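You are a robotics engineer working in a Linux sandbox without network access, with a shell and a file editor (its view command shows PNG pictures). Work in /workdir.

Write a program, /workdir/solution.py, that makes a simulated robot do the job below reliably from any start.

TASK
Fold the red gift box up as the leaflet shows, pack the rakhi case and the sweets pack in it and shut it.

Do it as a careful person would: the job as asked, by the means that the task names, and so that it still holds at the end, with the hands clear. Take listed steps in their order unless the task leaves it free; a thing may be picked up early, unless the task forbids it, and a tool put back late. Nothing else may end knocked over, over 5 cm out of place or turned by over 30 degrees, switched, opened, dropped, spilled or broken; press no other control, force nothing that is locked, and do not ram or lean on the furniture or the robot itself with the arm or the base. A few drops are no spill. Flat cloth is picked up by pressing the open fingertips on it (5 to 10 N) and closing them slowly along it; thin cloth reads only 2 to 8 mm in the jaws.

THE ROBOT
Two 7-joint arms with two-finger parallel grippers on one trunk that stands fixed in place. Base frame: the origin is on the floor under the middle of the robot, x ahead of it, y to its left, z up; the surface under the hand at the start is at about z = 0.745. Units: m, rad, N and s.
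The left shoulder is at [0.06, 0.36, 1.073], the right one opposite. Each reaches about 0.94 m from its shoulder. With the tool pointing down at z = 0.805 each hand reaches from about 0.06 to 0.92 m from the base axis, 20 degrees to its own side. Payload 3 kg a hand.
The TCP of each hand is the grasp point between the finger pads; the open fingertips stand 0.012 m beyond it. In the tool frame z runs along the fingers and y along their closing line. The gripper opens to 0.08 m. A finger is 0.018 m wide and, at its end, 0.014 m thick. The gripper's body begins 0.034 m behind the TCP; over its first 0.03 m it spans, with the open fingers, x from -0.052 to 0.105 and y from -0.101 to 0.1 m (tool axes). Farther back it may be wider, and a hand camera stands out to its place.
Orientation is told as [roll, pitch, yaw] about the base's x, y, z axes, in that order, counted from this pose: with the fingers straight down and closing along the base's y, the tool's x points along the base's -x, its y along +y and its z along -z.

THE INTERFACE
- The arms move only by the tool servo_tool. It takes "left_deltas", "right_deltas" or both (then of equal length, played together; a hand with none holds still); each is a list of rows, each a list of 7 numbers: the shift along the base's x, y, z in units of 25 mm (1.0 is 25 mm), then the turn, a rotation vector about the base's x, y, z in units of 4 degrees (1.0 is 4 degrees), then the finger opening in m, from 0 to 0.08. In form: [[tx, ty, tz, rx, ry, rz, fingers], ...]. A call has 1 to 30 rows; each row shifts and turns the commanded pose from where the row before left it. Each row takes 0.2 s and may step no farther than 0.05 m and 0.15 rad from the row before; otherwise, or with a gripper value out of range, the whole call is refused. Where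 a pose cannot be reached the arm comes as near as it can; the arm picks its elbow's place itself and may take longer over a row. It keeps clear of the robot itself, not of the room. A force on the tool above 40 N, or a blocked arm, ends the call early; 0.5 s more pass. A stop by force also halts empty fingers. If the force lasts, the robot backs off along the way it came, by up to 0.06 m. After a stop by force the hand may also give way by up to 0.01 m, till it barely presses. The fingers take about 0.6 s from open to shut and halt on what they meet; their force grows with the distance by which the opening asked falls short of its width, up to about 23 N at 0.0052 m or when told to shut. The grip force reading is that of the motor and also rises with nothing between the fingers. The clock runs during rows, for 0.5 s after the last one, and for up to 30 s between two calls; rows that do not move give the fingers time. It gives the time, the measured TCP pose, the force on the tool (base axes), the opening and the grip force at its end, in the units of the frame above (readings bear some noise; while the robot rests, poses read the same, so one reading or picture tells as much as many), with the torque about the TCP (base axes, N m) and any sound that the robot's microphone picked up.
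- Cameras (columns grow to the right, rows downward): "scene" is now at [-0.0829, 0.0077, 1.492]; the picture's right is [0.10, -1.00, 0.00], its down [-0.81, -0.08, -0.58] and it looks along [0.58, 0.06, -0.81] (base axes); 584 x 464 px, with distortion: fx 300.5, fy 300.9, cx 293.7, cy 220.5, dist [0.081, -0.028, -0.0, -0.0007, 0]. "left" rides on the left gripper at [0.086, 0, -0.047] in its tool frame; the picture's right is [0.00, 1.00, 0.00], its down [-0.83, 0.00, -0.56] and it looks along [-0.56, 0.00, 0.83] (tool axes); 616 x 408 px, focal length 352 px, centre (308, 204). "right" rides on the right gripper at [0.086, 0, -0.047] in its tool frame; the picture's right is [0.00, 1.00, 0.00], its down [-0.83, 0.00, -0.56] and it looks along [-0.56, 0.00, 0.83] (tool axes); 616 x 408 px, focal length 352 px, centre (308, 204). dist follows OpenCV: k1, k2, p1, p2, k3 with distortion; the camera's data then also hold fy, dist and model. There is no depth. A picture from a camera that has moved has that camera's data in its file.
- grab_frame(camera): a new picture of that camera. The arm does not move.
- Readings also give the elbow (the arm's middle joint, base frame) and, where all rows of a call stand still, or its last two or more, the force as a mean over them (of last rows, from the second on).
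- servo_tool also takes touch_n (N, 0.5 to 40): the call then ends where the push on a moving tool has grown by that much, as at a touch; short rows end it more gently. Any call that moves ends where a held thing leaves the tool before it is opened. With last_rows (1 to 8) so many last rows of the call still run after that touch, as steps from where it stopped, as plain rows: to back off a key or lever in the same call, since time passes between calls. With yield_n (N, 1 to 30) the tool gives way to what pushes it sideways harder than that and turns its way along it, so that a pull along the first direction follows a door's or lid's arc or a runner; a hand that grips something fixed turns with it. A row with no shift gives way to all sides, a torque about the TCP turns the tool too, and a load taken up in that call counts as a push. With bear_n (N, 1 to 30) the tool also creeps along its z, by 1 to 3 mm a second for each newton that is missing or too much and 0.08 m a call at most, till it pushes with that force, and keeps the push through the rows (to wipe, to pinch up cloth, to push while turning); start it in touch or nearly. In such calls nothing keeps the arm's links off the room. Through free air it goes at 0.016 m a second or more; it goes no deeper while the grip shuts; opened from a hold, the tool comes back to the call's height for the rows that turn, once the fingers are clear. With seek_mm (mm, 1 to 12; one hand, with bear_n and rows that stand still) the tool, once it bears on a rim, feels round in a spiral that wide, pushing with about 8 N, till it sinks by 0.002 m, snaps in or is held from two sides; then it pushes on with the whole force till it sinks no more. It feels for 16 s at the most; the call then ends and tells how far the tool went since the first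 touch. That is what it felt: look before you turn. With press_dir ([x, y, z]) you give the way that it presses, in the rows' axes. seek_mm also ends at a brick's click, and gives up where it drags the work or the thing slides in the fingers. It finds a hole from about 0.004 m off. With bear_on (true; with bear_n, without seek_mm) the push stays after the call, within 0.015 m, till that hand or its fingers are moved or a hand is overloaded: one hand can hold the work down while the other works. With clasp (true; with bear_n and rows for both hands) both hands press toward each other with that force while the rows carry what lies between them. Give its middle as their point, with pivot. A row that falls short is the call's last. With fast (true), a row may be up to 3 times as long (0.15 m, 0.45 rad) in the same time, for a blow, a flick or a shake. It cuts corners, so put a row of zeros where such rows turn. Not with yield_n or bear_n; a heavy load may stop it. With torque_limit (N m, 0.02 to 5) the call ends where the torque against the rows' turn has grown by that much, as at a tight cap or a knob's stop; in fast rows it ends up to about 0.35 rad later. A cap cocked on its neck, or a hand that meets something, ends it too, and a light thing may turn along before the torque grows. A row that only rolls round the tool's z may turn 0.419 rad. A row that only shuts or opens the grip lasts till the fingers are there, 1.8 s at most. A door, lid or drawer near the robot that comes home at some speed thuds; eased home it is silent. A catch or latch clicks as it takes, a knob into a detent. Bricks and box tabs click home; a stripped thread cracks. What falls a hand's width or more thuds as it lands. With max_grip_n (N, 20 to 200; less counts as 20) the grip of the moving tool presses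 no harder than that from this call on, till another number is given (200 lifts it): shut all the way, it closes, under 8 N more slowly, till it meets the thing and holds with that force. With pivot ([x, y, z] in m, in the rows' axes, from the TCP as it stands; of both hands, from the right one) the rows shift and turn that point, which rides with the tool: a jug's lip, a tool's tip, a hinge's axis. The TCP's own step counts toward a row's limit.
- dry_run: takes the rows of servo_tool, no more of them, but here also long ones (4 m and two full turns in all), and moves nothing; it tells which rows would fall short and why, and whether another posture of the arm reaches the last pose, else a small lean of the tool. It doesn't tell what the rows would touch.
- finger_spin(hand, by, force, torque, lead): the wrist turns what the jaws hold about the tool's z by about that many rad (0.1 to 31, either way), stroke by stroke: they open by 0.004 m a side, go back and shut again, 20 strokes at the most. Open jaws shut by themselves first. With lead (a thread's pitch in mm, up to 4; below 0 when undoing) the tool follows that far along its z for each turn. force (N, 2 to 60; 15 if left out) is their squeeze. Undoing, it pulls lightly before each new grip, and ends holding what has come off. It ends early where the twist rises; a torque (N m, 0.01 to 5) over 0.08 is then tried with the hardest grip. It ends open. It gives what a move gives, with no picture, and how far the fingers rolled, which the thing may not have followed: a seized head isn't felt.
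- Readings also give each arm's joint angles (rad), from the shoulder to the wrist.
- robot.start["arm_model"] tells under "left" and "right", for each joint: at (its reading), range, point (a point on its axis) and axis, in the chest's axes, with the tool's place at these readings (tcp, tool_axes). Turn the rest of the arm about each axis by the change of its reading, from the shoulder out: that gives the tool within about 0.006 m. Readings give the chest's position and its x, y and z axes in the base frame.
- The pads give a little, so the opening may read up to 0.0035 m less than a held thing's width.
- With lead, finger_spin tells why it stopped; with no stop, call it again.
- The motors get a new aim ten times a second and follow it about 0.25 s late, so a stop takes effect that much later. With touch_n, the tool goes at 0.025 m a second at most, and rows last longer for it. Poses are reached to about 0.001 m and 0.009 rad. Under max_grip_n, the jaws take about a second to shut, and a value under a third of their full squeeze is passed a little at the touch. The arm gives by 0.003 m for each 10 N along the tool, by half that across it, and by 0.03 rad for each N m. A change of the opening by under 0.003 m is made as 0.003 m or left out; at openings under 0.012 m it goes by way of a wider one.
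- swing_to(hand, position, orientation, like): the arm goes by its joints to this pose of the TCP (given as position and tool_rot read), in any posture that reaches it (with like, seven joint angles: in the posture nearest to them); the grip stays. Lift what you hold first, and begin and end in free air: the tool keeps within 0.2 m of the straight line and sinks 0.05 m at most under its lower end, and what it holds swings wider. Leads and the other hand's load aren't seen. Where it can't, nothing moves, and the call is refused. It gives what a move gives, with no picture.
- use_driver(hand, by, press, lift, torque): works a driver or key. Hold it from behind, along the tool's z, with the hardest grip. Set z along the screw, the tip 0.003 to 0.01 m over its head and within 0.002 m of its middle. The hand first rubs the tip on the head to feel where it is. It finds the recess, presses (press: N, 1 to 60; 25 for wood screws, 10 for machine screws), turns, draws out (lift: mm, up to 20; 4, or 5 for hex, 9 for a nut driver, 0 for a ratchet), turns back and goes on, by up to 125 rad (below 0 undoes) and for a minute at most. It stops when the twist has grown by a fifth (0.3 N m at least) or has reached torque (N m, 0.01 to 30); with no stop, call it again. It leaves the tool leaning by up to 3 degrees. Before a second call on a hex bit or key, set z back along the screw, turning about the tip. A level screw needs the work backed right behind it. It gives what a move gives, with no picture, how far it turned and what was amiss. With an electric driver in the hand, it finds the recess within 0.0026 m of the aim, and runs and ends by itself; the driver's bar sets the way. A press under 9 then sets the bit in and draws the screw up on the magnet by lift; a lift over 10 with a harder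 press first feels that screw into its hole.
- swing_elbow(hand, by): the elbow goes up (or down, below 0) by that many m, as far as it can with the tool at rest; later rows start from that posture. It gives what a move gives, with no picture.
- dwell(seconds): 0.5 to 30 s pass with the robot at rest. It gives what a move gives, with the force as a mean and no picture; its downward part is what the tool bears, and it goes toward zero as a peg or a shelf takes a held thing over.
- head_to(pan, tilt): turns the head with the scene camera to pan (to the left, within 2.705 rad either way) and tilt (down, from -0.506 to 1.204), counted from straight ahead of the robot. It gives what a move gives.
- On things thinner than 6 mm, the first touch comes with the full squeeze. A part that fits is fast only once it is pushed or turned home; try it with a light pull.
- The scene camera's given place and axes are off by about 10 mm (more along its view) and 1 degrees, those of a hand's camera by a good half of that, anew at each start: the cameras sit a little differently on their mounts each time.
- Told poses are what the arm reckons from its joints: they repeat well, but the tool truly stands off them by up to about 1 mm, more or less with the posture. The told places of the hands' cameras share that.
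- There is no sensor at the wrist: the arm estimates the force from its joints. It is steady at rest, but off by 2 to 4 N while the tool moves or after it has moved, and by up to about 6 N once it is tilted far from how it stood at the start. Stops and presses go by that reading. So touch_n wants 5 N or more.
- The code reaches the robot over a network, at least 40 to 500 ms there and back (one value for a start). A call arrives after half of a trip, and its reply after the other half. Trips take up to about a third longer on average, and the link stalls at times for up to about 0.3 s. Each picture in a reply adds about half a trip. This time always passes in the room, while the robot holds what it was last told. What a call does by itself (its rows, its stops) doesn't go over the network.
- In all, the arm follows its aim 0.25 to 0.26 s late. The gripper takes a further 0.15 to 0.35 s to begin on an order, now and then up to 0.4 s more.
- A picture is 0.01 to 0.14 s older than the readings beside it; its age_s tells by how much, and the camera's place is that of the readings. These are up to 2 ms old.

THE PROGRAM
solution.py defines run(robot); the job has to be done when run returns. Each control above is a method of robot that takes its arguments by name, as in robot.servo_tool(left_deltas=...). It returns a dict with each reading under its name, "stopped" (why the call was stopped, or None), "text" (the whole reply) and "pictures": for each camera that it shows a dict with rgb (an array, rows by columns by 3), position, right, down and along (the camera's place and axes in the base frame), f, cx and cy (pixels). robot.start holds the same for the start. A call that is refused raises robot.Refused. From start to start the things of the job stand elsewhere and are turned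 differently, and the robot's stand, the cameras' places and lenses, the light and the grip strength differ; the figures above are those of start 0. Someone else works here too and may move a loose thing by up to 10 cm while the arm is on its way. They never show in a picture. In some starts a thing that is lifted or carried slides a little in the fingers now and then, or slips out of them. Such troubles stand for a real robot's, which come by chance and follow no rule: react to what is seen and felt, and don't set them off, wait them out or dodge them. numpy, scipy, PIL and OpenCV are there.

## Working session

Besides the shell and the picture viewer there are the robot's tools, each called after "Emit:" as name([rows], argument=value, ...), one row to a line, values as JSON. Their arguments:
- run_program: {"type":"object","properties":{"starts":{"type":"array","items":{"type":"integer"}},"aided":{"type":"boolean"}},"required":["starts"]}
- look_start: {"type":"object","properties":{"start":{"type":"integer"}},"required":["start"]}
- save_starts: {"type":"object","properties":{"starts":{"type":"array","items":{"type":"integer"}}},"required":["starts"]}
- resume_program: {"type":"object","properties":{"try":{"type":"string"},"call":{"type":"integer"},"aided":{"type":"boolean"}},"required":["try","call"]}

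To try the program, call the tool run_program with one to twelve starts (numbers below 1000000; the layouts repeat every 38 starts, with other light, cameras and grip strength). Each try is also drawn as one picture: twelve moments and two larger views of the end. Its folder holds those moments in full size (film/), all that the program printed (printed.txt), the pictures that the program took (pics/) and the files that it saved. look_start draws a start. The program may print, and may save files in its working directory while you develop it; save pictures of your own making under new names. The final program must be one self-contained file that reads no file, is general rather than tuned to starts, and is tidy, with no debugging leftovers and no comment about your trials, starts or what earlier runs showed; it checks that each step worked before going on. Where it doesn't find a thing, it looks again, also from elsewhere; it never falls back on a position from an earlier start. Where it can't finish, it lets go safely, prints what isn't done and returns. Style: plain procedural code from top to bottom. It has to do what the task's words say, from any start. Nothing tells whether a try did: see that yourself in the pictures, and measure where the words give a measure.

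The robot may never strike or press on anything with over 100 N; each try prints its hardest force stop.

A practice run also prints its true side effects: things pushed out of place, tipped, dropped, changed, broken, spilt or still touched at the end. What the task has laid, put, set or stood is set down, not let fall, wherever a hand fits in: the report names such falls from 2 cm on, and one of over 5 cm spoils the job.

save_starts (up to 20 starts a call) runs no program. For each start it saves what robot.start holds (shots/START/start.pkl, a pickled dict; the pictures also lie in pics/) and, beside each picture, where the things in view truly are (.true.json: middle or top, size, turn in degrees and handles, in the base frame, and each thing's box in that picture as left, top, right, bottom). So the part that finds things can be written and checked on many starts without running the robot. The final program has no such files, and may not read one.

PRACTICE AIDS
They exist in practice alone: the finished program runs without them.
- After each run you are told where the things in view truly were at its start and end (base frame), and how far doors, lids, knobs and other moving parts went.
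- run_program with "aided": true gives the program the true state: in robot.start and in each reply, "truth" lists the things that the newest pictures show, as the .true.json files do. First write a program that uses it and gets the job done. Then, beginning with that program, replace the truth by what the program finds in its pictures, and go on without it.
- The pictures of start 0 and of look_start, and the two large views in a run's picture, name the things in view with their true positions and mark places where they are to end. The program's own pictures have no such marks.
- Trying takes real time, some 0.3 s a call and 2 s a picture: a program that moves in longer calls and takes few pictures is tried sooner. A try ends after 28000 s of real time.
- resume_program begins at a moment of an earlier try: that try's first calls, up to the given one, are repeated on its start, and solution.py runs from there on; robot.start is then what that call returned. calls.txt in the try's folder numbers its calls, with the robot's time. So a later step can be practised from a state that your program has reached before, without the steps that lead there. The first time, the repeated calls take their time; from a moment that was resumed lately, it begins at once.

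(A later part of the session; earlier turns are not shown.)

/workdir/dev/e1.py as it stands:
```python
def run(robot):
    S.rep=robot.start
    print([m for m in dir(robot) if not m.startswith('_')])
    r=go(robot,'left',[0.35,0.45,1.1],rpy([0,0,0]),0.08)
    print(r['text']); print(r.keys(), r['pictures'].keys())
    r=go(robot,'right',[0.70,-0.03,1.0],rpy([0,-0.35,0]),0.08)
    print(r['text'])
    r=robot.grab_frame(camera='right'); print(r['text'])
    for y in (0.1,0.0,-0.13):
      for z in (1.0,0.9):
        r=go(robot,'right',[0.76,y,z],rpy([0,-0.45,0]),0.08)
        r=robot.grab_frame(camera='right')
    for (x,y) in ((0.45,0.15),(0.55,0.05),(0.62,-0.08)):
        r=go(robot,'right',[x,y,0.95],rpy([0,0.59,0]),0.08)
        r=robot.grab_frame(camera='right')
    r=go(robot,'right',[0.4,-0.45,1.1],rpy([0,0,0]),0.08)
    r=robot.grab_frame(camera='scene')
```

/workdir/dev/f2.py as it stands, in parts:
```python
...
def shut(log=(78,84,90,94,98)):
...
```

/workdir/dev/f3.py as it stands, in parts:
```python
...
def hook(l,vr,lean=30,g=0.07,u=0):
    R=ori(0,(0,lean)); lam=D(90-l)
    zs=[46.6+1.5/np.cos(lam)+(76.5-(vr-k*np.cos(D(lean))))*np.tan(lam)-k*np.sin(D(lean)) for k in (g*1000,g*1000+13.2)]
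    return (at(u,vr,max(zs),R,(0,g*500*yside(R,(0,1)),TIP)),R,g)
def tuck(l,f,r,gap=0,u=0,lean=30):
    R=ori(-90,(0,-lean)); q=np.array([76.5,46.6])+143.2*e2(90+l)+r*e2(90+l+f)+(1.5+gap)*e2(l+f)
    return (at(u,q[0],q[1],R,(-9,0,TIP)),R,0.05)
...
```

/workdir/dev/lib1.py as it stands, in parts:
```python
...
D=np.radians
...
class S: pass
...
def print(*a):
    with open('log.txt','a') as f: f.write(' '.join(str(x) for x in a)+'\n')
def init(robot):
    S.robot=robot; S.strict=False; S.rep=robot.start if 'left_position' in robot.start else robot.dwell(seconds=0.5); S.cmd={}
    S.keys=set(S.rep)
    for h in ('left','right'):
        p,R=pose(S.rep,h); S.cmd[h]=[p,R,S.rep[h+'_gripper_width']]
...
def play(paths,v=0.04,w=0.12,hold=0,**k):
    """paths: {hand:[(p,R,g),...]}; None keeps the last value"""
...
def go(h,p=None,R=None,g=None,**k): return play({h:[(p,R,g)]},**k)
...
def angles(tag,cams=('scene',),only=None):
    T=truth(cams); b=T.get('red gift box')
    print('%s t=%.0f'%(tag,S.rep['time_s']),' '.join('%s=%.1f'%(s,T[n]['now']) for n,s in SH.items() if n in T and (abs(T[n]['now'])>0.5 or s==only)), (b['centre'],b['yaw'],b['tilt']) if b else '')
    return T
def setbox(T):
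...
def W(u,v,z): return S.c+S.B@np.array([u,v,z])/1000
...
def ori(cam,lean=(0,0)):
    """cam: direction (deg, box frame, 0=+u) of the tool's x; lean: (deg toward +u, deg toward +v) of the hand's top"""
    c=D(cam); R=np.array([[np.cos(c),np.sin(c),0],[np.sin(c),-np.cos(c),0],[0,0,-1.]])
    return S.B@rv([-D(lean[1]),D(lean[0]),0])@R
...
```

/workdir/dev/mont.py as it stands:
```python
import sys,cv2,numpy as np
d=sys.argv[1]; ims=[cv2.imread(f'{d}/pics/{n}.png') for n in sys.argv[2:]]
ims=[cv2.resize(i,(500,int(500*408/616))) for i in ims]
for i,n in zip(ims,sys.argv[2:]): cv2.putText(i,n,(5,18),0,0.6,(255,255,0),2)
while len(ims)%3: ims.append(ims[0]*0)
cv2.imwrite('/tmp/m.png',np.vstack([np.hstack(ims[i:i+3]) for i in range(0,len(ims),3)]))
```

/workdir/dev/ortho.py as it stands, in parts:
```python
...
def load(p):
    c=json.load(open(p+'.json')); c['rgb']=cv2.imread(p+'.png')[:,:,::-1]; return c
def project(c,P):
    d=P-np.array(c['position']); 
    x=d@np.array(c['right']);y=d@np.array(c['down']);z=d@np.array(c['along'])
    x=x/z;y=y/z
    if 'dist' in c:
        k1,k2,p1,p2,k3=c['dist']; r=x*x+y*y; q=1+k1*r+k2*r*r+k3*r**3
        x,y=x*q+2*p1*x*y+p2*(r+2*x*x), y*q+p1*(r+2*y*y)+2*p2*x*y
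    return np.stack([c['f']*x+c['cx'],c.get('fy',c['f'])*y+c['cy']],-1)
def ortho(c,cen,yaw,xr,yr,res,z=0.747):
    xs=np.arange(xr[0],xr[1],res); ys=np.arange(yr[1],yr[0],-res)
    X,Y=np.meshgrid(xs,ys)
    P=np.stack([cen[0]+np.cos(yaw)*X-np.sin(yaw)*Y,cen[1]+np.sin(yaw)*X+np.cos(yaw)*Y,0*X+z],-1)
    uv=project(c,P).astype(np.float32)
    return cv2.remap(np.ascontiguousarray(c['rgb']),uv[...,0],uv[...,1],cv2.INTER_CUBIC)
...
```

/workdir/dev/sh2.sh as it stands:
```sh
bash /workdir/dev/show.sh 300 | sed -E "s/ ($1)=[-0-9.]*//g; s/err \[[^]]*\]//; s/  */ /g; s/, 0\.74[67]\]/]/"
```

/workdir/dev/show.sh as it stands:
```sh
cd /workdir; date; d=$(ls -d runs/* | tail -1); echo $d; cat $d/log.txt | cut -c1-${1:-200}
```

Emit:
resume_program(try="045_start14", call=503, aided=true)

```text
start 14: the program crashed; ended at 701 s after 13 calls; force stops 1, the hardest at 53 N; side effects: post box front is still touched; post box lid is still touched; picture: runs/046_start14/film.png
truly, at the start (base frame, m): red gift box middle [0.475, -0.02, 0.746], turned -89.0 degrees; rakhi case middle [0.553, 0.188, 0.754], turned -168.0 degrees; red gift box inside top [0.477, -0.02, 0.748], turned -89.0 degrees; sweets pack middle [0.553, -0.249, 0.754], turned 146.0 degrees; red gift box right back ear middle [0.576, -0.123, 0.746], turned to 0.0 degrees (shut 90.0, open 0.0); red gift box right side middle [0.477, -0.125, 0.746], turned to 0.0 degrees (shut 90.0, open 0.0); red gift box right lid wing middle [0.673, -0.111, 0.746], turned to 0.0 degrees (shut 90.0, open 0.0); red gift box right front ear middle [0.375, -0.126, 0.746], turned to -0.0 degrees (shut 90.0, open 0.0); red gift box back wall middle [0.575, -0.019, 0.746], turned to -0.0 degrees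 (shut 90.0, open 0.0); orange t-shirt middle [0.721, 0.405, 0.777], its own corners (two of the hem, then the upper outer ends) [[0.642, 0.4, 0.746], [0.714, 0.408, 0.746], [0.77, 0.306, 0.746], [0.666, 0.482, 0.746]], the middle of its top edge [0.805, 0.382, 0.75], 20% lying open; red gift box left back ear middle [0.572, 0.085, 0.746], turned to 0.0 degrees (shut 90.0, open 0.0); red gift box left lid wing middle [0.67, 0.077, 0.746], turned to 0.0 degrees (shut 90.0, open 0.0); red gift box lid middle [0.669, -0.017, 0.746], turned to 0.0 degrees (shut 90.0, open 0.0); red gift box left side middle [0.474, 0.084, 0.746], turned to 0.0 degrees (shut 90.0, open 0.0); red gift box front wall middle [0.376, -0.022, 0.746], turned to -0.0 degrees (shut 90.0, open 0.0); red gift box wall top middle [0.35, -0.023, 0.746], turned to -0.0 degrees (shut 90.0, open 0.0)
truly, at the end (base frame, m): red gift box middle [0.41, 0.06, 0.748], turned -179.0 degrees; rakhi case middle [0.553, 0.188, 0.754], turned -168.0 degrees; sweets pack middle [0.553, -0.249, 0.754], turned 146.0 degrees; red gift box front wall middle [0.409, 0.137, 0.769], turned to 90.5 degrees (shut 90.0, open 0.0); red gift box wall top middle [0.409, 0.133, 0.792], turned to 86.8 degrees (shut 90.0, open 0.0); red gift box lid middle [0.411, 0.003, 0.847], turned to 64.0 degrees (shut 90.0, open 0.0); red gift box inner wall middle [0.409, 0.129, 0.77], turned to 92.2 degrees (shut 90.0, open 0.0); red gift box back wall middle [0.411, -0.028, 0.769], turned to 60.2 degrees (shut 90.0, open 0.0); red gift box right lid wing middle [0.333, 0.018, 0.84], turned to 87.3 degrees (shut 90.0, open 0.0); red gift box lid flap middle [0.41, 0.053, 0.921], turned to -5.8 degrees (shut 90.0, open 0.0); red gift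 box left side middle [0.492, 0.061, 0.77], turned to 89.7 degrees (shut 90.0, open 0.0); red gift box right side middle [0.328, 0.059, 0.77], turned to 89.6 degrees (shut 90.0, open 0.0); orange t-shirt middle [0.721, 0.405, 0.777], its own corners (two of the hem, then the upper outer ends) [[0.642, 0.4, 0.746], [0.714, 0.408, 0.746], [0.77, 0.306, 0.746], [0.666, 0.482, 0.746]], the middle of its top edge [0.805, 0.382, 0.75], 20% lying open
truly, parts that move: red gift box right back ear turns from 90 (shut) to 0 (open) degrees: 0 at the start, 0 to 90 on the way, 86.8 at the end; red gift box right side turns from 90 (shut) to 0 (open) degrees: 0 at the start, 0 to 89.8 on the way, 89.6 at the end; red gift box right lid wing turns from 90 (shut) to 0 (open) degrees: 0 at the start, 0 to 89.2 on the way, 87.3 at the end; red gift box right front ear turns from 90 (shut) to 0 (open) degrees: -0 at the start, -0 to -0 on the way, -0 at the end; red gift box back wall turns from 90 (shut) to 0 (open) degrees: -0 at the start, -0 to 90.6 on the way, 60.2 at the end; red gift box left back ear turns from 90 (shut) to 0 (open) degrees: 0 at the start, 0 to 90 on the way, 86.7 at the end; red gift box left lid wing turns from 90 (shut) to 0 (open) degrees: 0 at the start, 0 to 88.5 on the way, 87.6 at the end; red gift box lid turns from 90 (shut) to 0 (open) degrees: 0 at the start, -0.7 to 92 on the way, 64 at the end
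Traceback (most recent call last):
  File "solution.py", line 312, in run
    shut3()
    ~~~~~^^
  File "solution.py", line 295, in shut3
    assert play({h:[lid2(*x,u=0,g=g) for x in xs]},v=0.008,hold=1); angles(str(xs[-1]),(h,L))
           ~~~~^^^^^^^^^^^^^^^^^^^^^^^^^^^^^^^^^^^^^^^^^^^^^^^^^^^
AssertionError
```

```bash
bash /workdir/dev/sh2.sh 'LS|RS|LFE|RFE|FW|WT|IW|LBE|RBE'
```

```text
Fri Jan 1 16:01:12 UTC 2027
runs/046_start14
start t=684 BW=64.2 LID=59.8 LW=87.6 RW=87.9 FL=-5.8 ([0.411, 0.059], -180.0, 0)
(64, 3, 128, 30) t=694 BW=52.1 LID=56.0 LW=87.6 RW=87.9 FL=-5.8 ([0.411, 0.058], -180.0, 0)
(88, 8, 122, 36) t=697 BW=52.1 LID=56.0 RW=87.9 FL=-5.8 ([0.411, 0.058], -180.0, 0)
(90, 28, 90, 40) t=700 BW=58.6 LID=65.0 RW=87.9 FL=-5.8 ([0.411, 0.059], -179.0, 0)
STOP stopped in row 3 (right hand): the force on the tool passed its limit at 53 N (the readings are from after the stop); the commanded pose is now the measured one
```

```bash
cd /workdir; cat > dev/callat.sh <<'E'
# callat.sh run time : calls near that time
awk -v t=$2 '($2>t-3 && $2<t+3){print}' /workdir/runs/$1*/calls.txt | cut -c1-60
E
bash dev/callat.sh 045 588
```

```text
441 585.7 s servo_tool
442 586.9 s servo_tool
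443 588.2 s servo_tool
444 588.3 s grab_frame
```

Emit:
resume_program(try="045_start14", call=444, aided=true)

```text
start 14: the program ran to its end; ended at 708 s after 67 calls; force stops 0; side effects: none; picture: runs/047_start14/film.png
truly, at the start (base frame, m): red gift box middle [0.475, -0.02, 0.746], turned -89.0 degrees; rakhi case middle [0.553, 0.188, 0.754], turned -168.0 degrees; red gift box inside top [0.477, -0.02, 0.748], turned -89.0 degrees; sweets pack middle [0.553, -0.249, 0.754], turned 146.0 degrees; red gift box right back ear middle [0.576, -0.123, 0.746], turned to 0.0 degrees (shut 90.0, open 0.0); red gift box right side middle [0.477, -0.125, 0.746], turned to 0.0 degrees (shut 90.0, open 0.0); red gift box right lid wing middle [0.673, -0.111, 0.746], turned to 0.0 degrees (shut 90.0, open 0.0); red gift box right front ear middle [0.375, -0.126, 0.746], turned to -0.0 degrees (shut 90.0, open 0.0); red gift box back wall middle [0.575, -0.019, 0.746], turned to -0.0 degrees (shut 90.0, open 0.0); orange t-shirt middle [0.721, 0.405, 0.777], its own corners (two of the hem, then the upper outer ends) [[0.642, 0.4, 0.746], [0.714, 0.408, 0.746], [0.77, 0.306, 0.746], [0.666, 0.482, 0.746]], the middle of its top edge [0.805, 0.382, 0.75], 20% lying open; red gift box left back ear middle [0.572, 0.085, 0.746], turned to 0.0 degrees (shut 90.0, open 0.0); red gift box left lid wing middle [0.67, 0.077, 0.746], turned to 0.0 degrees (shut 90.0, open 0.0); red gift box lid middle [0.669, -0.017, 0.746], turned to 0.0 degrees (shut 90.0, open 0.0); red gift box left side middle [0.474, 0.084, 0.746], turned to 0.0 degrees (shut 90.0, open 0.0); red gift box front wall middle [0.376, -0.022, 0.746], turned to -0.0 degrees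 (shut 90.0, open 0.0); red gift box wall top middle [0.35, -0.023, 0.746], turned to -0.0 degrees (shut 90.0, open 0.0)
truly, at the end (base frame, m): red gift box middle [0.41, 0.047, 0.746], turned -180.0 degrees; rakhi case middle [0.553, 0.188, 0.754], turned -168.0 degrees; red gift box inside top [0.41, 0.045, 0.748], turned -180.0 degrees; sweets pack middle [0.553, -0.249, 0.754], turned 146.0 degrees; red gift box wall top middle [0.409, 0.121, 0.792], turned to 86.9 degrees (shut 90.0, open 0.0); red gift box front wall middle [0.409, 0.124, 0.769], turned to 89.4 degrees (shut 90.0, open 0.0); red gift box inner wall middle [0.409, 0.117, 0.77], turned to 92.2 degrees (shut 90.0, open 0.0); red gift box lid middle [0.41, 0.04, 0.788], turned to 95.3 degrees (shut 90.0, open 0.0); red gift box left side middle [0.491, 0.047, 0.769], turned to 89.7 degrees (shut 90.0, open 0.0); red gift box right side middle [0.328, 0.047, 0.769], turned to 89.8 degrees (shut 90.0, open 0.0); red gift box back wall middle [0.41, -0.031, 0.769], turned to 87.3 degrees (shut 90.0, open 0.0); orange t-shirt middle [0.721, 0.405, 0.777], its own corners (two of the hem, then the upper outer ends) [[0.642, 0.4, 0.746], [0.714, 0.408, 0.746], [0.77, 0.306, 0.746], [0.666, 0.482, 0.746]], the middle of its top edge [0.805, 0.382, 0.75], 20% lying open
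truly, parts that move: red gift box right back ear turns from 90 (shut) to 0 (open) degrees: 0 at the start, 0 to 90 on the way, 89.4 at the end; red gift box right side turns from 90 (shut) to 0 (open) degrees: 0 at the start, 0 to 89.8 on the way, 89.8 at the end; red gift box right lid wing turns from 90 (shut) to 0 (open) degrees: 0 at the start, 0 to 89.2 on the way, 88.3 at the end; red gift box right front ear turns from 90 (shut) to 0 (open) degrees: -0 at the start, -0 to -0 on the way, -0 at the end; red gift box back wall turns from 90 (shut) to 0 (open) degrees: -0 at the start, -0 to 90.6 on the way, 87.3 at the end; red gift box left back ear turns from 90 (shut) to 0 (open) degrees: 0 at the start, 0 to 90 on the way, 89.4 at the end; red gift box left lid wing turns from 90 (shut) to 0 (open) degrees: 0 at the start, 0 to 88.5 on the way, 87.7 at the end; red gift box lid turns from 90 (shut) to 0 (open) degrees: 0 at the start, -0.7 to 95.3 on the way, 95.3 at the end
```

```bash
bash /workdir/dev/sh2.sh 'LS|RS|LFE|RFE|FW|WT|IW|LBE|RBE'
```

```text
Fri Jan 1 16:04:16 UTC 2027
runs/047_start14
start t=588 BW=33.9 LID=-0.7 LW=88.4 RW=89.1 FL=62.2 ([0.41, 0.05], -180.0, 0)
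(64, 3, 128, 30) t=601 BW=62.9 LID=3.4 LW=88.4 RW=89.1 FL=62.5 ([0.411, 0.05], -180.0, 0)
(88, 8, 122, 36) t=604 BW=87.8 LID=7.3 LW=88.4 RW=89.1 FL=62.5 ([0.411, 0.05], -180.0, 0)
(90, 28, 90, 40) t=607 BW=90.6 LID=26.2 LW=88.4 RW=89.1 FL=62.5 ([0.411, 0.05], -180.0, 0)
(90, 46, 78, 36) t=609 BW=90.5 LID=43.9 LW=88.4 RW=89.1 FL=62.4 ([0.411, 0.05], -180.0, 0)
hook r tip [-0.9 48.6 51.4] F [-0.7 0.5 0.9] w 0.0706
 l tip [ -0.5 -132.6 60.5] F [ 0.5 1.3 -0.2] w 0.0496
 t=613 BW=90.5 LID=67.4 LW=88.4 RW=89.1 FL=62.4 ([0.41, 0.056], -179.0, 0)
f65 r tip [-0.7 48.6 51.1] F [ 0.3 -0.4 0.2] w 0.0704
 l tip [ -0.2 -87.6 69.7] F [-0.8 -0.3 1.4] w 0.0496
 t=616 BW=90.4 LID=69.2 LW=88.4 RW=89.1 FL=72.9 ([0.41, 0.053], -180.0, 0)
f80 r tip [-0.8 48.7 51.2] F [0.1 0.4 0.3] w 0.0704
 l tip [ -0.2 -81.4 65. ] F [ 0.5 -1.3 1.8] w 0.0496
 t=618 BW=90.2 LID=70.5 LW=88.4 RW=89.1 FL=79.2 ([0.41, 0.049], -180.0, 0)
f95 r tip [-0.8 49.1 51. ] F [0. 1.2 0.5] w 0.0707
 l tip [ -0.4 -75.4 62.1] F [ 0.3 -1.8 2.3] w 0.0496
 t=619 BW=89.7 LID=71.5 LW=88.4 RW=89.1 FL=89.2 ([0.41, 0.048], -180.0, 0)
f104 r tip [-0.7 49.1 51.1] F [0.4 1.6 0.3] w 0.0708
 l tip [ -0.2 -71.2 61.1] F [ 0.8 -3.2 1.6] w 0.0496
 t=621 BW=89.5 LID=71.6 LW=88.4 RW=89.1 FL=97.6 ([0.409, 0.048], -180.0, 0)
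l75 r tip [-1.3 49.1 47. ] F [-0.7 2.1 2.1] w 0.0708
 l tip [ -0.2 -72.2 56.8] F [ 0.5 -1.1 3. ] w 0.0496
 t=622 BW=89.9 LID=74.7 LW=88.4 RW=89.1 FL=96.2 ([0.41, 0.047], -180.0, 0)
l78 r tip [-1.6 49.5 44.2] F [-1.8 -0.1 2. ] w 0.0708
 l tip [ -0.1 -72.2 54.8] F [0.4 1.7 2.7] w 0.0496
 t=624 BW=88.8 LID=78.3 LW=88.4 RW=89.1 FL=94.4 ([0.41, 0.048], -180.0, 0)
off r tip [-1.6 49.3 43.7] F [-2.3 -0.3 0.7] w 0.0706
 l tip [ 0.2 -112.2 64.1] F [-0.2 2.7 0.7] w 0.0496
 t=626 BW=88.1 LID=79.5 LW=88.4 RW=89.1 FL=93.6 ([0.41, 0.049], -180.0, 0)
home84 r tip [-0.9 48.8 36.9] F [-0.9 -1. 1.1] w 0.0708
 l tip [ -0. -112.3 64. ] F [0. 2.7 0.8] w 0.0496
 t=628 BW=86.6 LID=87.1 LW=87.9 RW=88.6 FL=90.2 ([0.409, 0.049], -180.0, 0)
home90 r tip [-1.3 49.6 30.5] F [-2. -2.5 0.7] w 0.0707
 l tip [ -0. -112.2 64. ] F [0.1 2.8 0.9] w 0.0496
 t=630 BW=87.1 LID=92.6 LW=87.7 RW=88.3 FL=86.8 ([0.41, 0.048], -180.0, 0)
home94 r tip [-1.2 49.5 27.3] F [-1.9 -0.4 2.2] w 0.0708
 l tip [ -0. -112.2 64. ] F [0. 2.8 0.8] w 0.0496
 t=631 BW=87.4 LID=95.3 LW=87.7 RW=88.3 FL=84.3 ([0.41, 0.048], -180.0, 0)
rel t=642 BW=87.3 LID=95.3 LW=87.7 RW=88.3 FL=84.3 ([0.41, 0.047], -180.0, 0)
rel t=645 BW=87.3 LID=95.3 LW=87.7 RW=88.3 FL=84.3 ([0.41, 0.047], -180.0, 0)
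wait t=666 BW=87.3 LID=95.3 LW=87.7 RW=88.3 FL=84.3 ([0.41, 0.047], -180.0, 0)
wait t=687 BW=87.3 LID=95.3 LW=87.7 RW=88.3 FL=84.3 ([0.41, 0.047], -180.0, 0)
wait t=707 BW=87.3 LID=95.3 LW=87.7 RW=88.3 FL=84.3 ([0.41, 0.047], -180.0, 0)
```

```bash
cd /workdir
ls runs/047_start14/pics | head -6; python3 - <<'E'
import cv2,numpy as np
ims=[]
for s in range(38):
    i=cv2.imread(f'shots/{s}/pics/000_scene.png')[60:330,80:520]; i=cv2.resize(i,(264,162),interpolation=cv2.INTER_AREA); cv2.putText(i,str(s),(3,16),0,0.55,(255,255,0),2); ims.append(i)
ims+= [ims[0]*0]*4
cv2.imwrite('/tmp/m.png',np.vstack([np.hstack(ims[i:i+6]) for i in range(0,42,6)]))
E
```

```text
506_scene.json
506_scene.png
507_scene.json
507_scene.png
511_right.json
511_right.png
```

View /tmp/m.png

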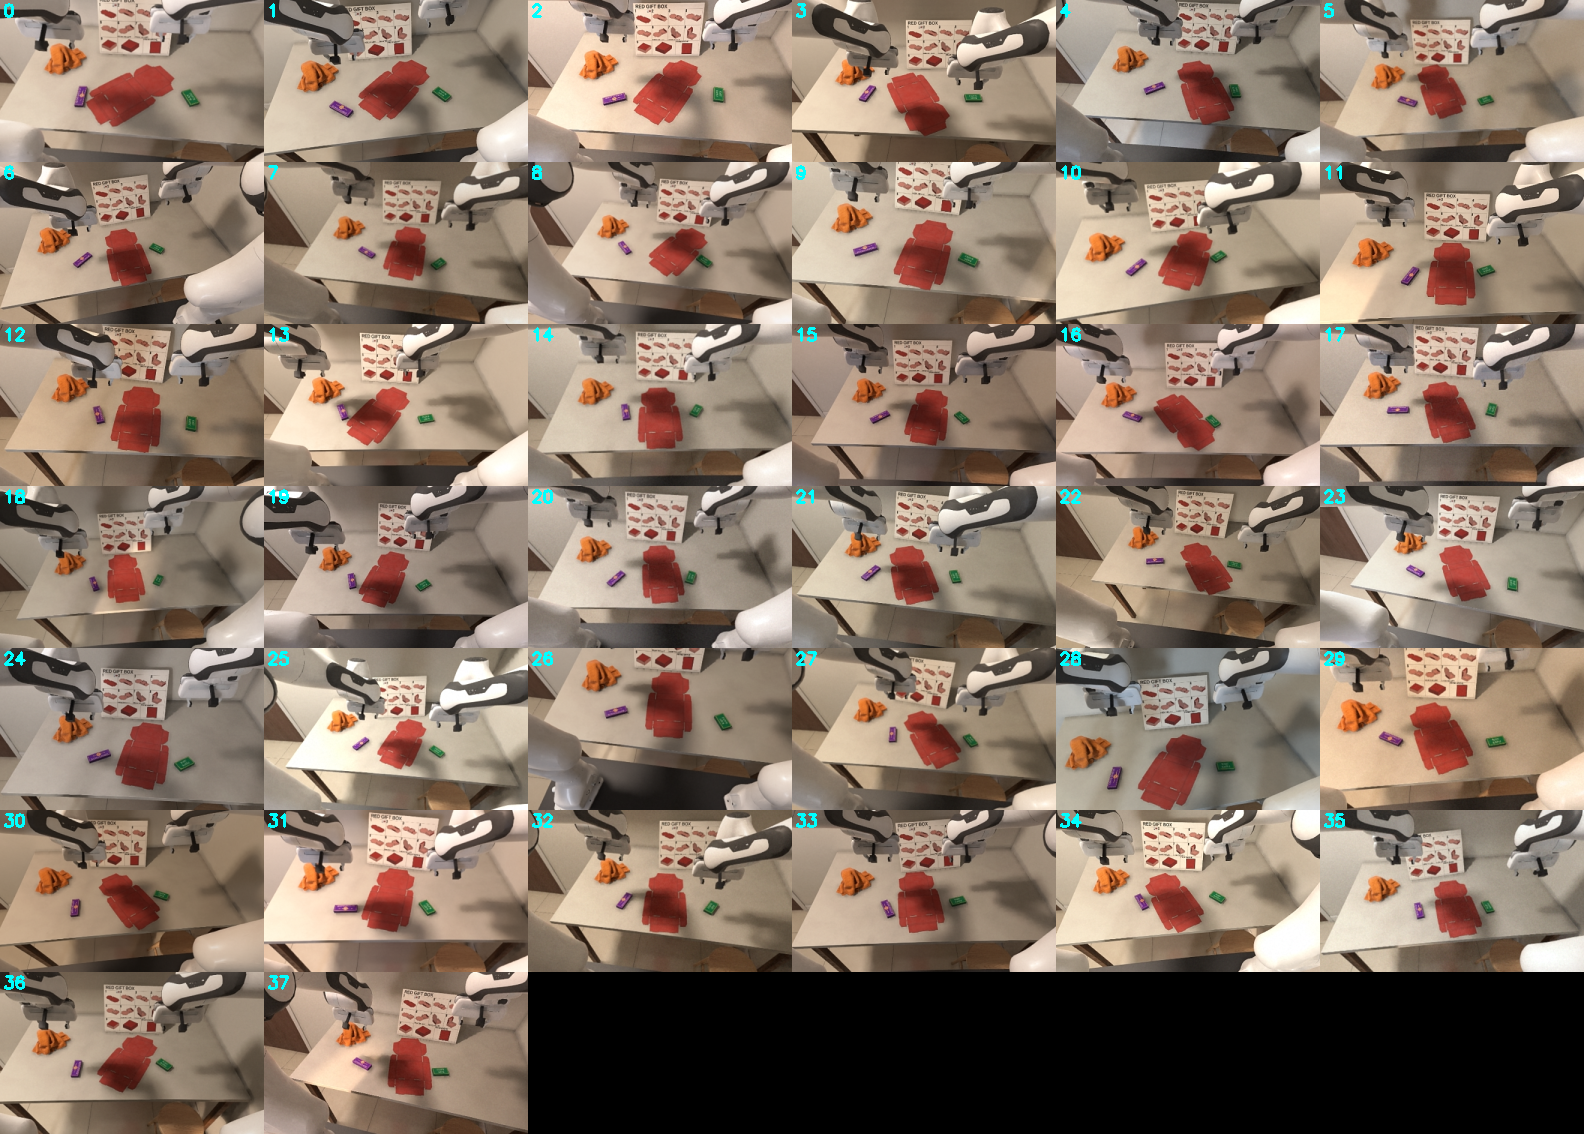

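```bash
cd /workdir; python3 - <<'E'
import sys,pickle,json; sys.path.insert(0,'dev')
from ortho import *
s=pickle.load(open('shots/14/start.pkl','rb')); print([k for k in s]); print({k:(v if k!='rgb' else v.shape) for k,v in s['pictures']['scene'].items()}); print({k:(v if k!='rgb' else v.shape) for k,v in s['pictures']['left'].items()})
ims=[];fs=[]
for s in range(38):
    c=load(f'shots/{s}/pics/000_scene'); l=load(f'shots/{s}/pics/000_left'); r=load(f'shots/{s}/pics/000_right'); fs.append((round(c['f']),round(l['f']),round(r['f']),'dist' in l,l['cx']))
    i=ortho(c,[0,0],-np.pi/2,(-0.65,0.65),(0.1,1.0),0.005,0.745)[:,:,::-1].copy(); cv2.putText(i,str(s),(3,16),0,0.55,(255,255,0),2)
    for x in (0.2,0.3,0.4): cv2.line(i,(0,int((1-x)/0.005)),(12,int((1-x)/0.005)),(0,255,0),1)
    ims.append(i)
print(fs)
ims+= [ims[0]*0]*4
cv2.imwrite('/tmp/m.png',np.vstack([np.hstack(ims[i:i+6]) for i in range(0,42,6)]))
E
```

```text
['stopped', 'text', 'time_s', 'left_position', 'left_tool_rot', 'left_force', 'left_wrist_torque', 'left_gripper_width', 'left_grip_force', 'left_joint angles', 'left_elbow', 'right_position', 'right_tool_rot', 'right_force', 'right_wrist_torque', 'right_gripper_width', 'right_grip_force', 'right_joint angles', 'right_elbow', 'chest position', 'chest axes', 'head pan, tilt', 'pictures', 'arm_model']
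{'position': array([-7.9700e-02, -1.1000e-03,  1.4955e+00]), 'right': array([-0.0124, -0.9999,  0.    ]), 'down': array([-0.7886,  0.0098, -0.6148]), 'along': array([ 0.6148, -0.0076, -0.7887]), 'f': 266.6, 'cx': 293.7, 'cy': 220.5, 'fy': 267.0, 'dist': array([ 0.081 , -0.028 , -0.    , -0.0007,  0.    ]), 'model': 'radial', 'age_s': 0.033, 'rgb': (464, 584, 3)}
{'position': array([0.5383, 0.2307, 1.1024]), 'right': array([-7.e-04,  1.e+00, -4.e-04]), 'down': array([8.270e-01, 8.000e-04, 5.622e-01]), 'along': array([ 5.622e-01,  1.000e-04, -8.270e-01]), 'f': 352.3, 'cx': 308.0, 'cy': 204.0, 'age_s': 0.049, 'rgb': (408, 616, 3)}
[(300, 352, 352, False, 308.0), (278, 352, 352, False, 308.0), (279, 352, 352, False, 308.0), (300, 352, 352, False, 308.0), (264, 352, 352, False, 308.0), (234, 352, 352, False, 308.0), (242, 352, 352, False, 308.0), (239, 352, 352, False, 308.0), (232, 352, 352, False, 308.0), (308, 352, 352, False, 308.0), (281, 352, 352, False, 308.0), (298, 352, 352, False, 308.0), (292, 352, 352, False, 308.0), (240, 352, 352, False, 308.0), (267, 352, 352, False, 308.0), (252, 352, 352, False, 308.0), (247, 352, 352, False, 308.0), (276, 352, 352, False, 308.0), (228, 352, 352, False, 308.0), (228, 352, 352, False, 308.0), (238, 352, 352, False, 308.0), (268, 352, 352, False, 308.0), (233, 352, 352, False, 308.0), (254, 352, 352, False, 308.0), (302, 352, 352, False, 308.0), (233, 352, 352, False, 308.0), (266, 352, 352, False, 308.0), (244, 352, 352, False, 308.0), (297, 352, 352, False, 308.0), (302, 352, 352, False, 308.0), (246, 352, 352, False, 308.0), (302, 352, 352, False, 308.0), (279, 352, 352, False, 308.0), (278, 352, 352, False, 308.0), (258, 352, 352, False, 308.0), (261, 352, 352, False, 308.0), (276, 352, 352, False, 308.0), (270, 352, 352, False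, 308.0)]
```

View /tmp/m.png

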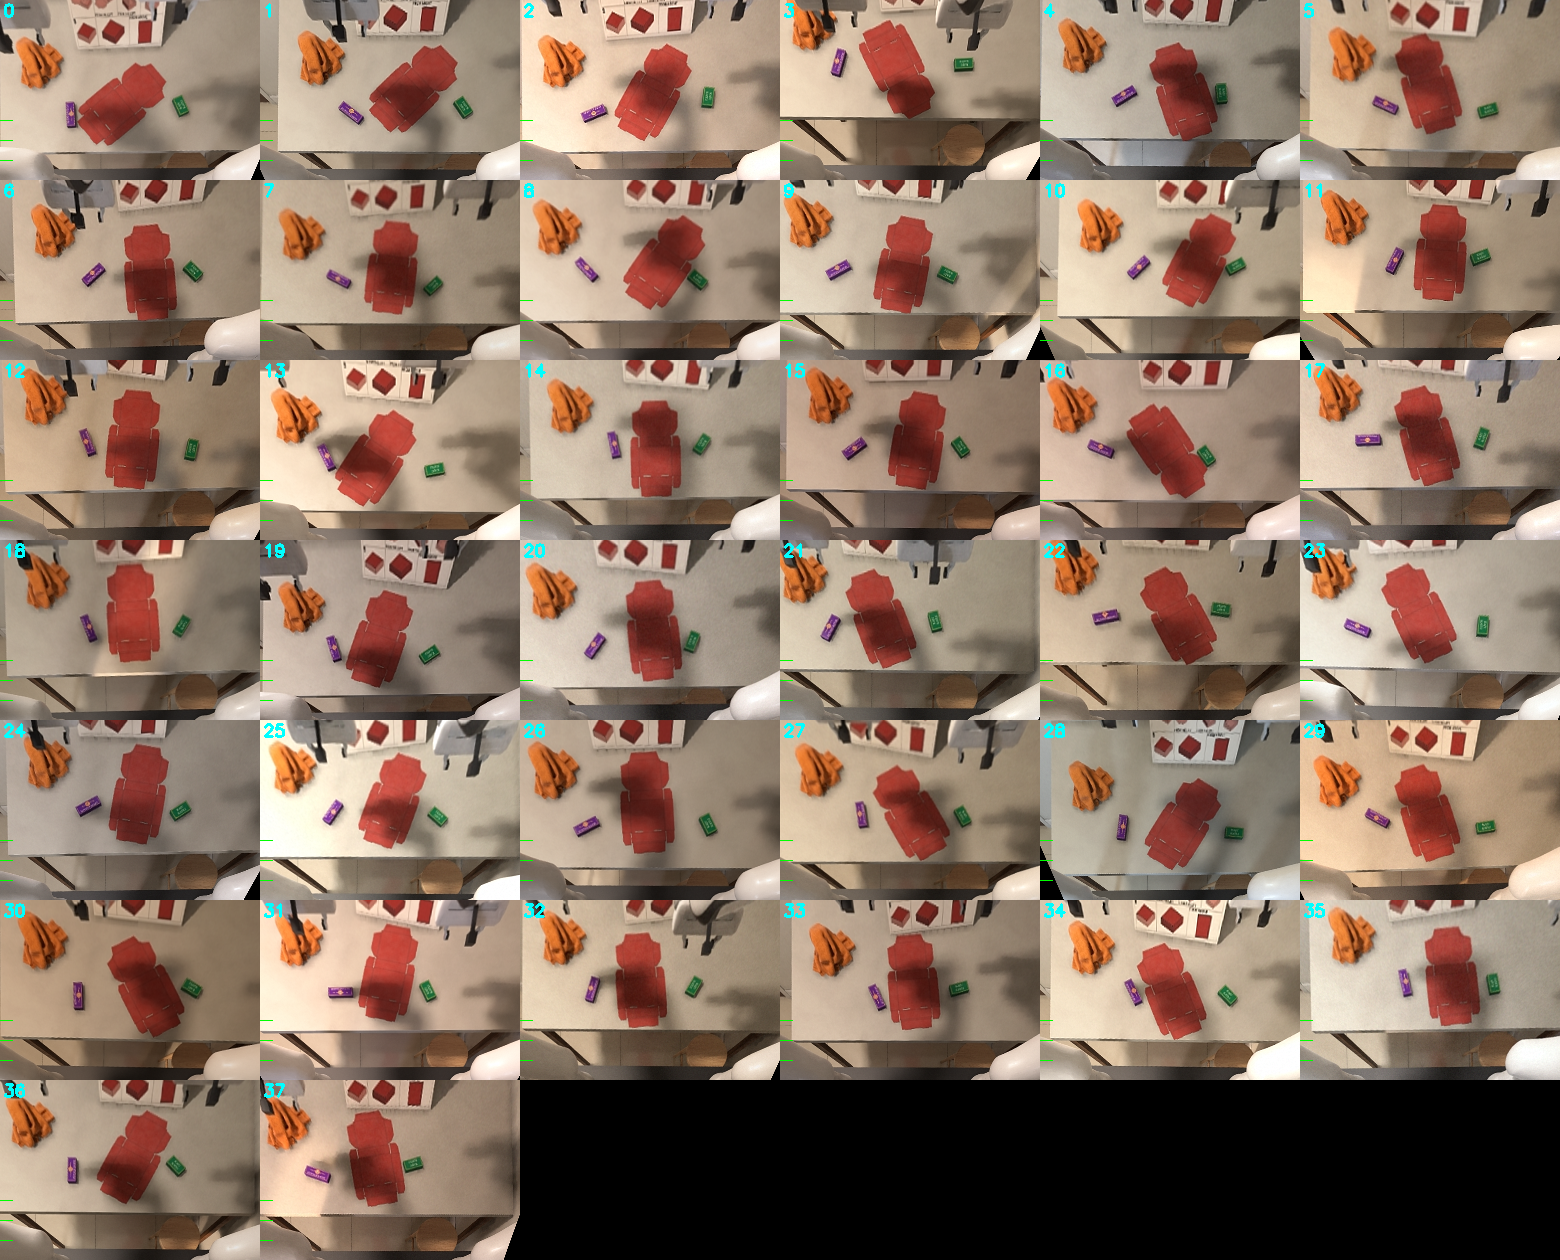

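```bash
cd /workdir; python3 - <<'E'
import sys,pickle,json; sys.path.insert(0,'dev')
from ortho import *
np.set_printoptions(precision=2,suppress=True)
acc={}
sizes=set()
for s in range(38):
  for cam in ('scene','left','right'):
    c=load(f'shots/{s}/pics/000_{cam}'); T={x['name']:x for x in json.load(open(f'shots/{s}/pics/000_{cam}.true.json'))['things']}
    im=c['rgb'].astype(np.float32)+4
    px=im.reshape(-1,3); sat=1-px.min(1)/px.max(1); ok=(sat<0.35)&(px.max(1)>90)&(px.max(1)<250)
    w=np.median(px[ok]/px[ok][:,1:2],0); acc.setdefault(cam+'wb',[]).append(np.log(w[[0,2]]))
    L=np.log(im/w)
    for n in ('red gift box','red gift box lid','rakhi case','sweets pack','orange t-shirt'):
        if n not in T: continue
        if 'size' in T[n]: sizes.add((n,tuple(T[n]['size'])))
        if cam=='scene' and n in('rakhi case','sweets pack'): continue
        p=np.array(T[n]['centre'])+[0,0,0.009 if n[0] in 'rs' and 'red' not in n else 0]; uv=project(c,p).astype(int); r=4 if cam=='scene' else 14
        if not(r<uv[0]<im.shape[1]-r and r<uv[1]<im.shape[0]-130*(cam!='scene')-r): continue
        q=L[uv[1]-r:uv[1]+r,uv[0]-r:uv[0]+r].reshape(-1,3); acc.setdefault(n+('S' if cam=='scene' else 'H'),[]).append(np.median(np.c_[q[:,0]-q[:,1],q[:,2]-q[:,1],np.exp(q.max(1))],0))
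for n,a in acc.items(): print(n,len(a),*np.percentile(a,[0,10,50,90,100],axis=0))
print(sizes)
E
cat > dev/e28.py <<'E'
def vp(t,az,H):
    d=np.array([np.cos(D(az)),np.sin(D(az)),0]); S.B=np.eye(3)
    p=np.array([t[0],t[1],0.745+H-0.047])+d*(0.675*H-0.086); p[0]=min(p[0],0.62); return (p,ori(az),0.08)
def run(robot):
    init(robot); T=angles('start'); setbox(T); C=W(0,60,0); print(S.c,np.degrees(np.arctan2(S.B[1,0],S.B[0,0]))); S.B=np.eye(3)
    robot.head_to(pan=0,tilt=0.95)
    home={'right':(np.array([0.45,-0.36,1.05]),ori(270),0.08),'left':(np.array([0.45,0.36,1.05]),ori(90),0.08)}
    play({h:[home[h]] for h in home},v=0.05,w=0.15); robot.grab_frame(camera='scene')
    for h,azs in (('right',(190,270,340)),('left',(170,90,20))):
        robot.grab_frame(camera=h)
        for az in azs:
            go(h,*vp(C,az,0.3),v=0.05,w=0.15,hold=1); r=robot.grab_frame(camera=h)
        go(h,*home[h],v=0.05,w=0.15)
    print(r['text'][:1500]); print([k for k in r])
E
cd dev; cat lib1.py e28.py > ../solution.py
```

```text
scenewb 38 [ 0.02 -0.19] [ 0.07 -0.15] [ 0.11 -0.12] [ 0.15 -0.08] [ 0.15 -0.05]
red gift boxS 38 [ 0.82 -0.14 70.93] [ 0.85 -0.11 78.27] [  0.88  -0.07 105.32] [  0.92  -0.05 150.83] [  0.93  -0.04 177.02]
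red gift box lidS 27 [ 0.82 -0.14 79.95] [ 0.85 -0.1  90.73] [  0.87  -0.06 139.72] [  0.91  -0.05 161.79] [  0.93  -0.05 181.35]
leftwb 38 [ 0.06 -0.18] [ 0.08 -0.15] [ 0.1  -0.12] [ 0.12 -0.09] [ 0.16 -0.06]
red gift boxH 31 [ 0.82 -0.12 70.27] [ 0.84 -0.11 82.06] [ 0.89 -0.05 97.32] [  0.93  -0.02 155.21] [  0.95   0.02 177.19]
red gift box lidH 43 [ 0.8  -0.14 68.37] [  0.84  -0.08 102.02] [  0.86  -0.05 140.08] [  0.89  -0.04 164.24] [  0.96   0.02 209.22]
rakhi caseH 22 [  0.22   0.05 110.77] [  0.25   0.1  125.36] [  0.38   0.21 173.42] [  0.45   0.48 194.48] [  0.59   0.76 216.04]
rightwb 38 [ 0.01 -0.18] [ 0.06 -0.16] [ 0.1  -0.13] [ 0.13 -0.1 ] [ 0.16 -0.05]
sweets packH 20 [-1.33 -0.44 77.  ] [-1.14 -0.42 86.5 ] [ -0.72  -0.36 101.5 ] [ -0.43  -0.28 113.4 ] [ -0.34  -0.26 127.  ]
orange t-shirtS 29 [  0.46  -0.9  113.93] [  0.5   -0.75 121.84] [  0.54  -0.72 156.71] [  0.6   -0.66 206.28] [  0.63  -0.65 227.83]
orange t-shirtH 22 [  0.49  -0.77 100.58] [  0.53  -0.77 112.92] [  0.59  -0.75 145.13] [  0.67  -0.74 207.78] [  0.72  -0.72 223.01]
{('sweets pack', (0.09, 0.05, 0.018)), ('red gift box', (0.163, 0.153, 0.003)), ('rakhi case', (0.12, 0.042, 0.018))}
```

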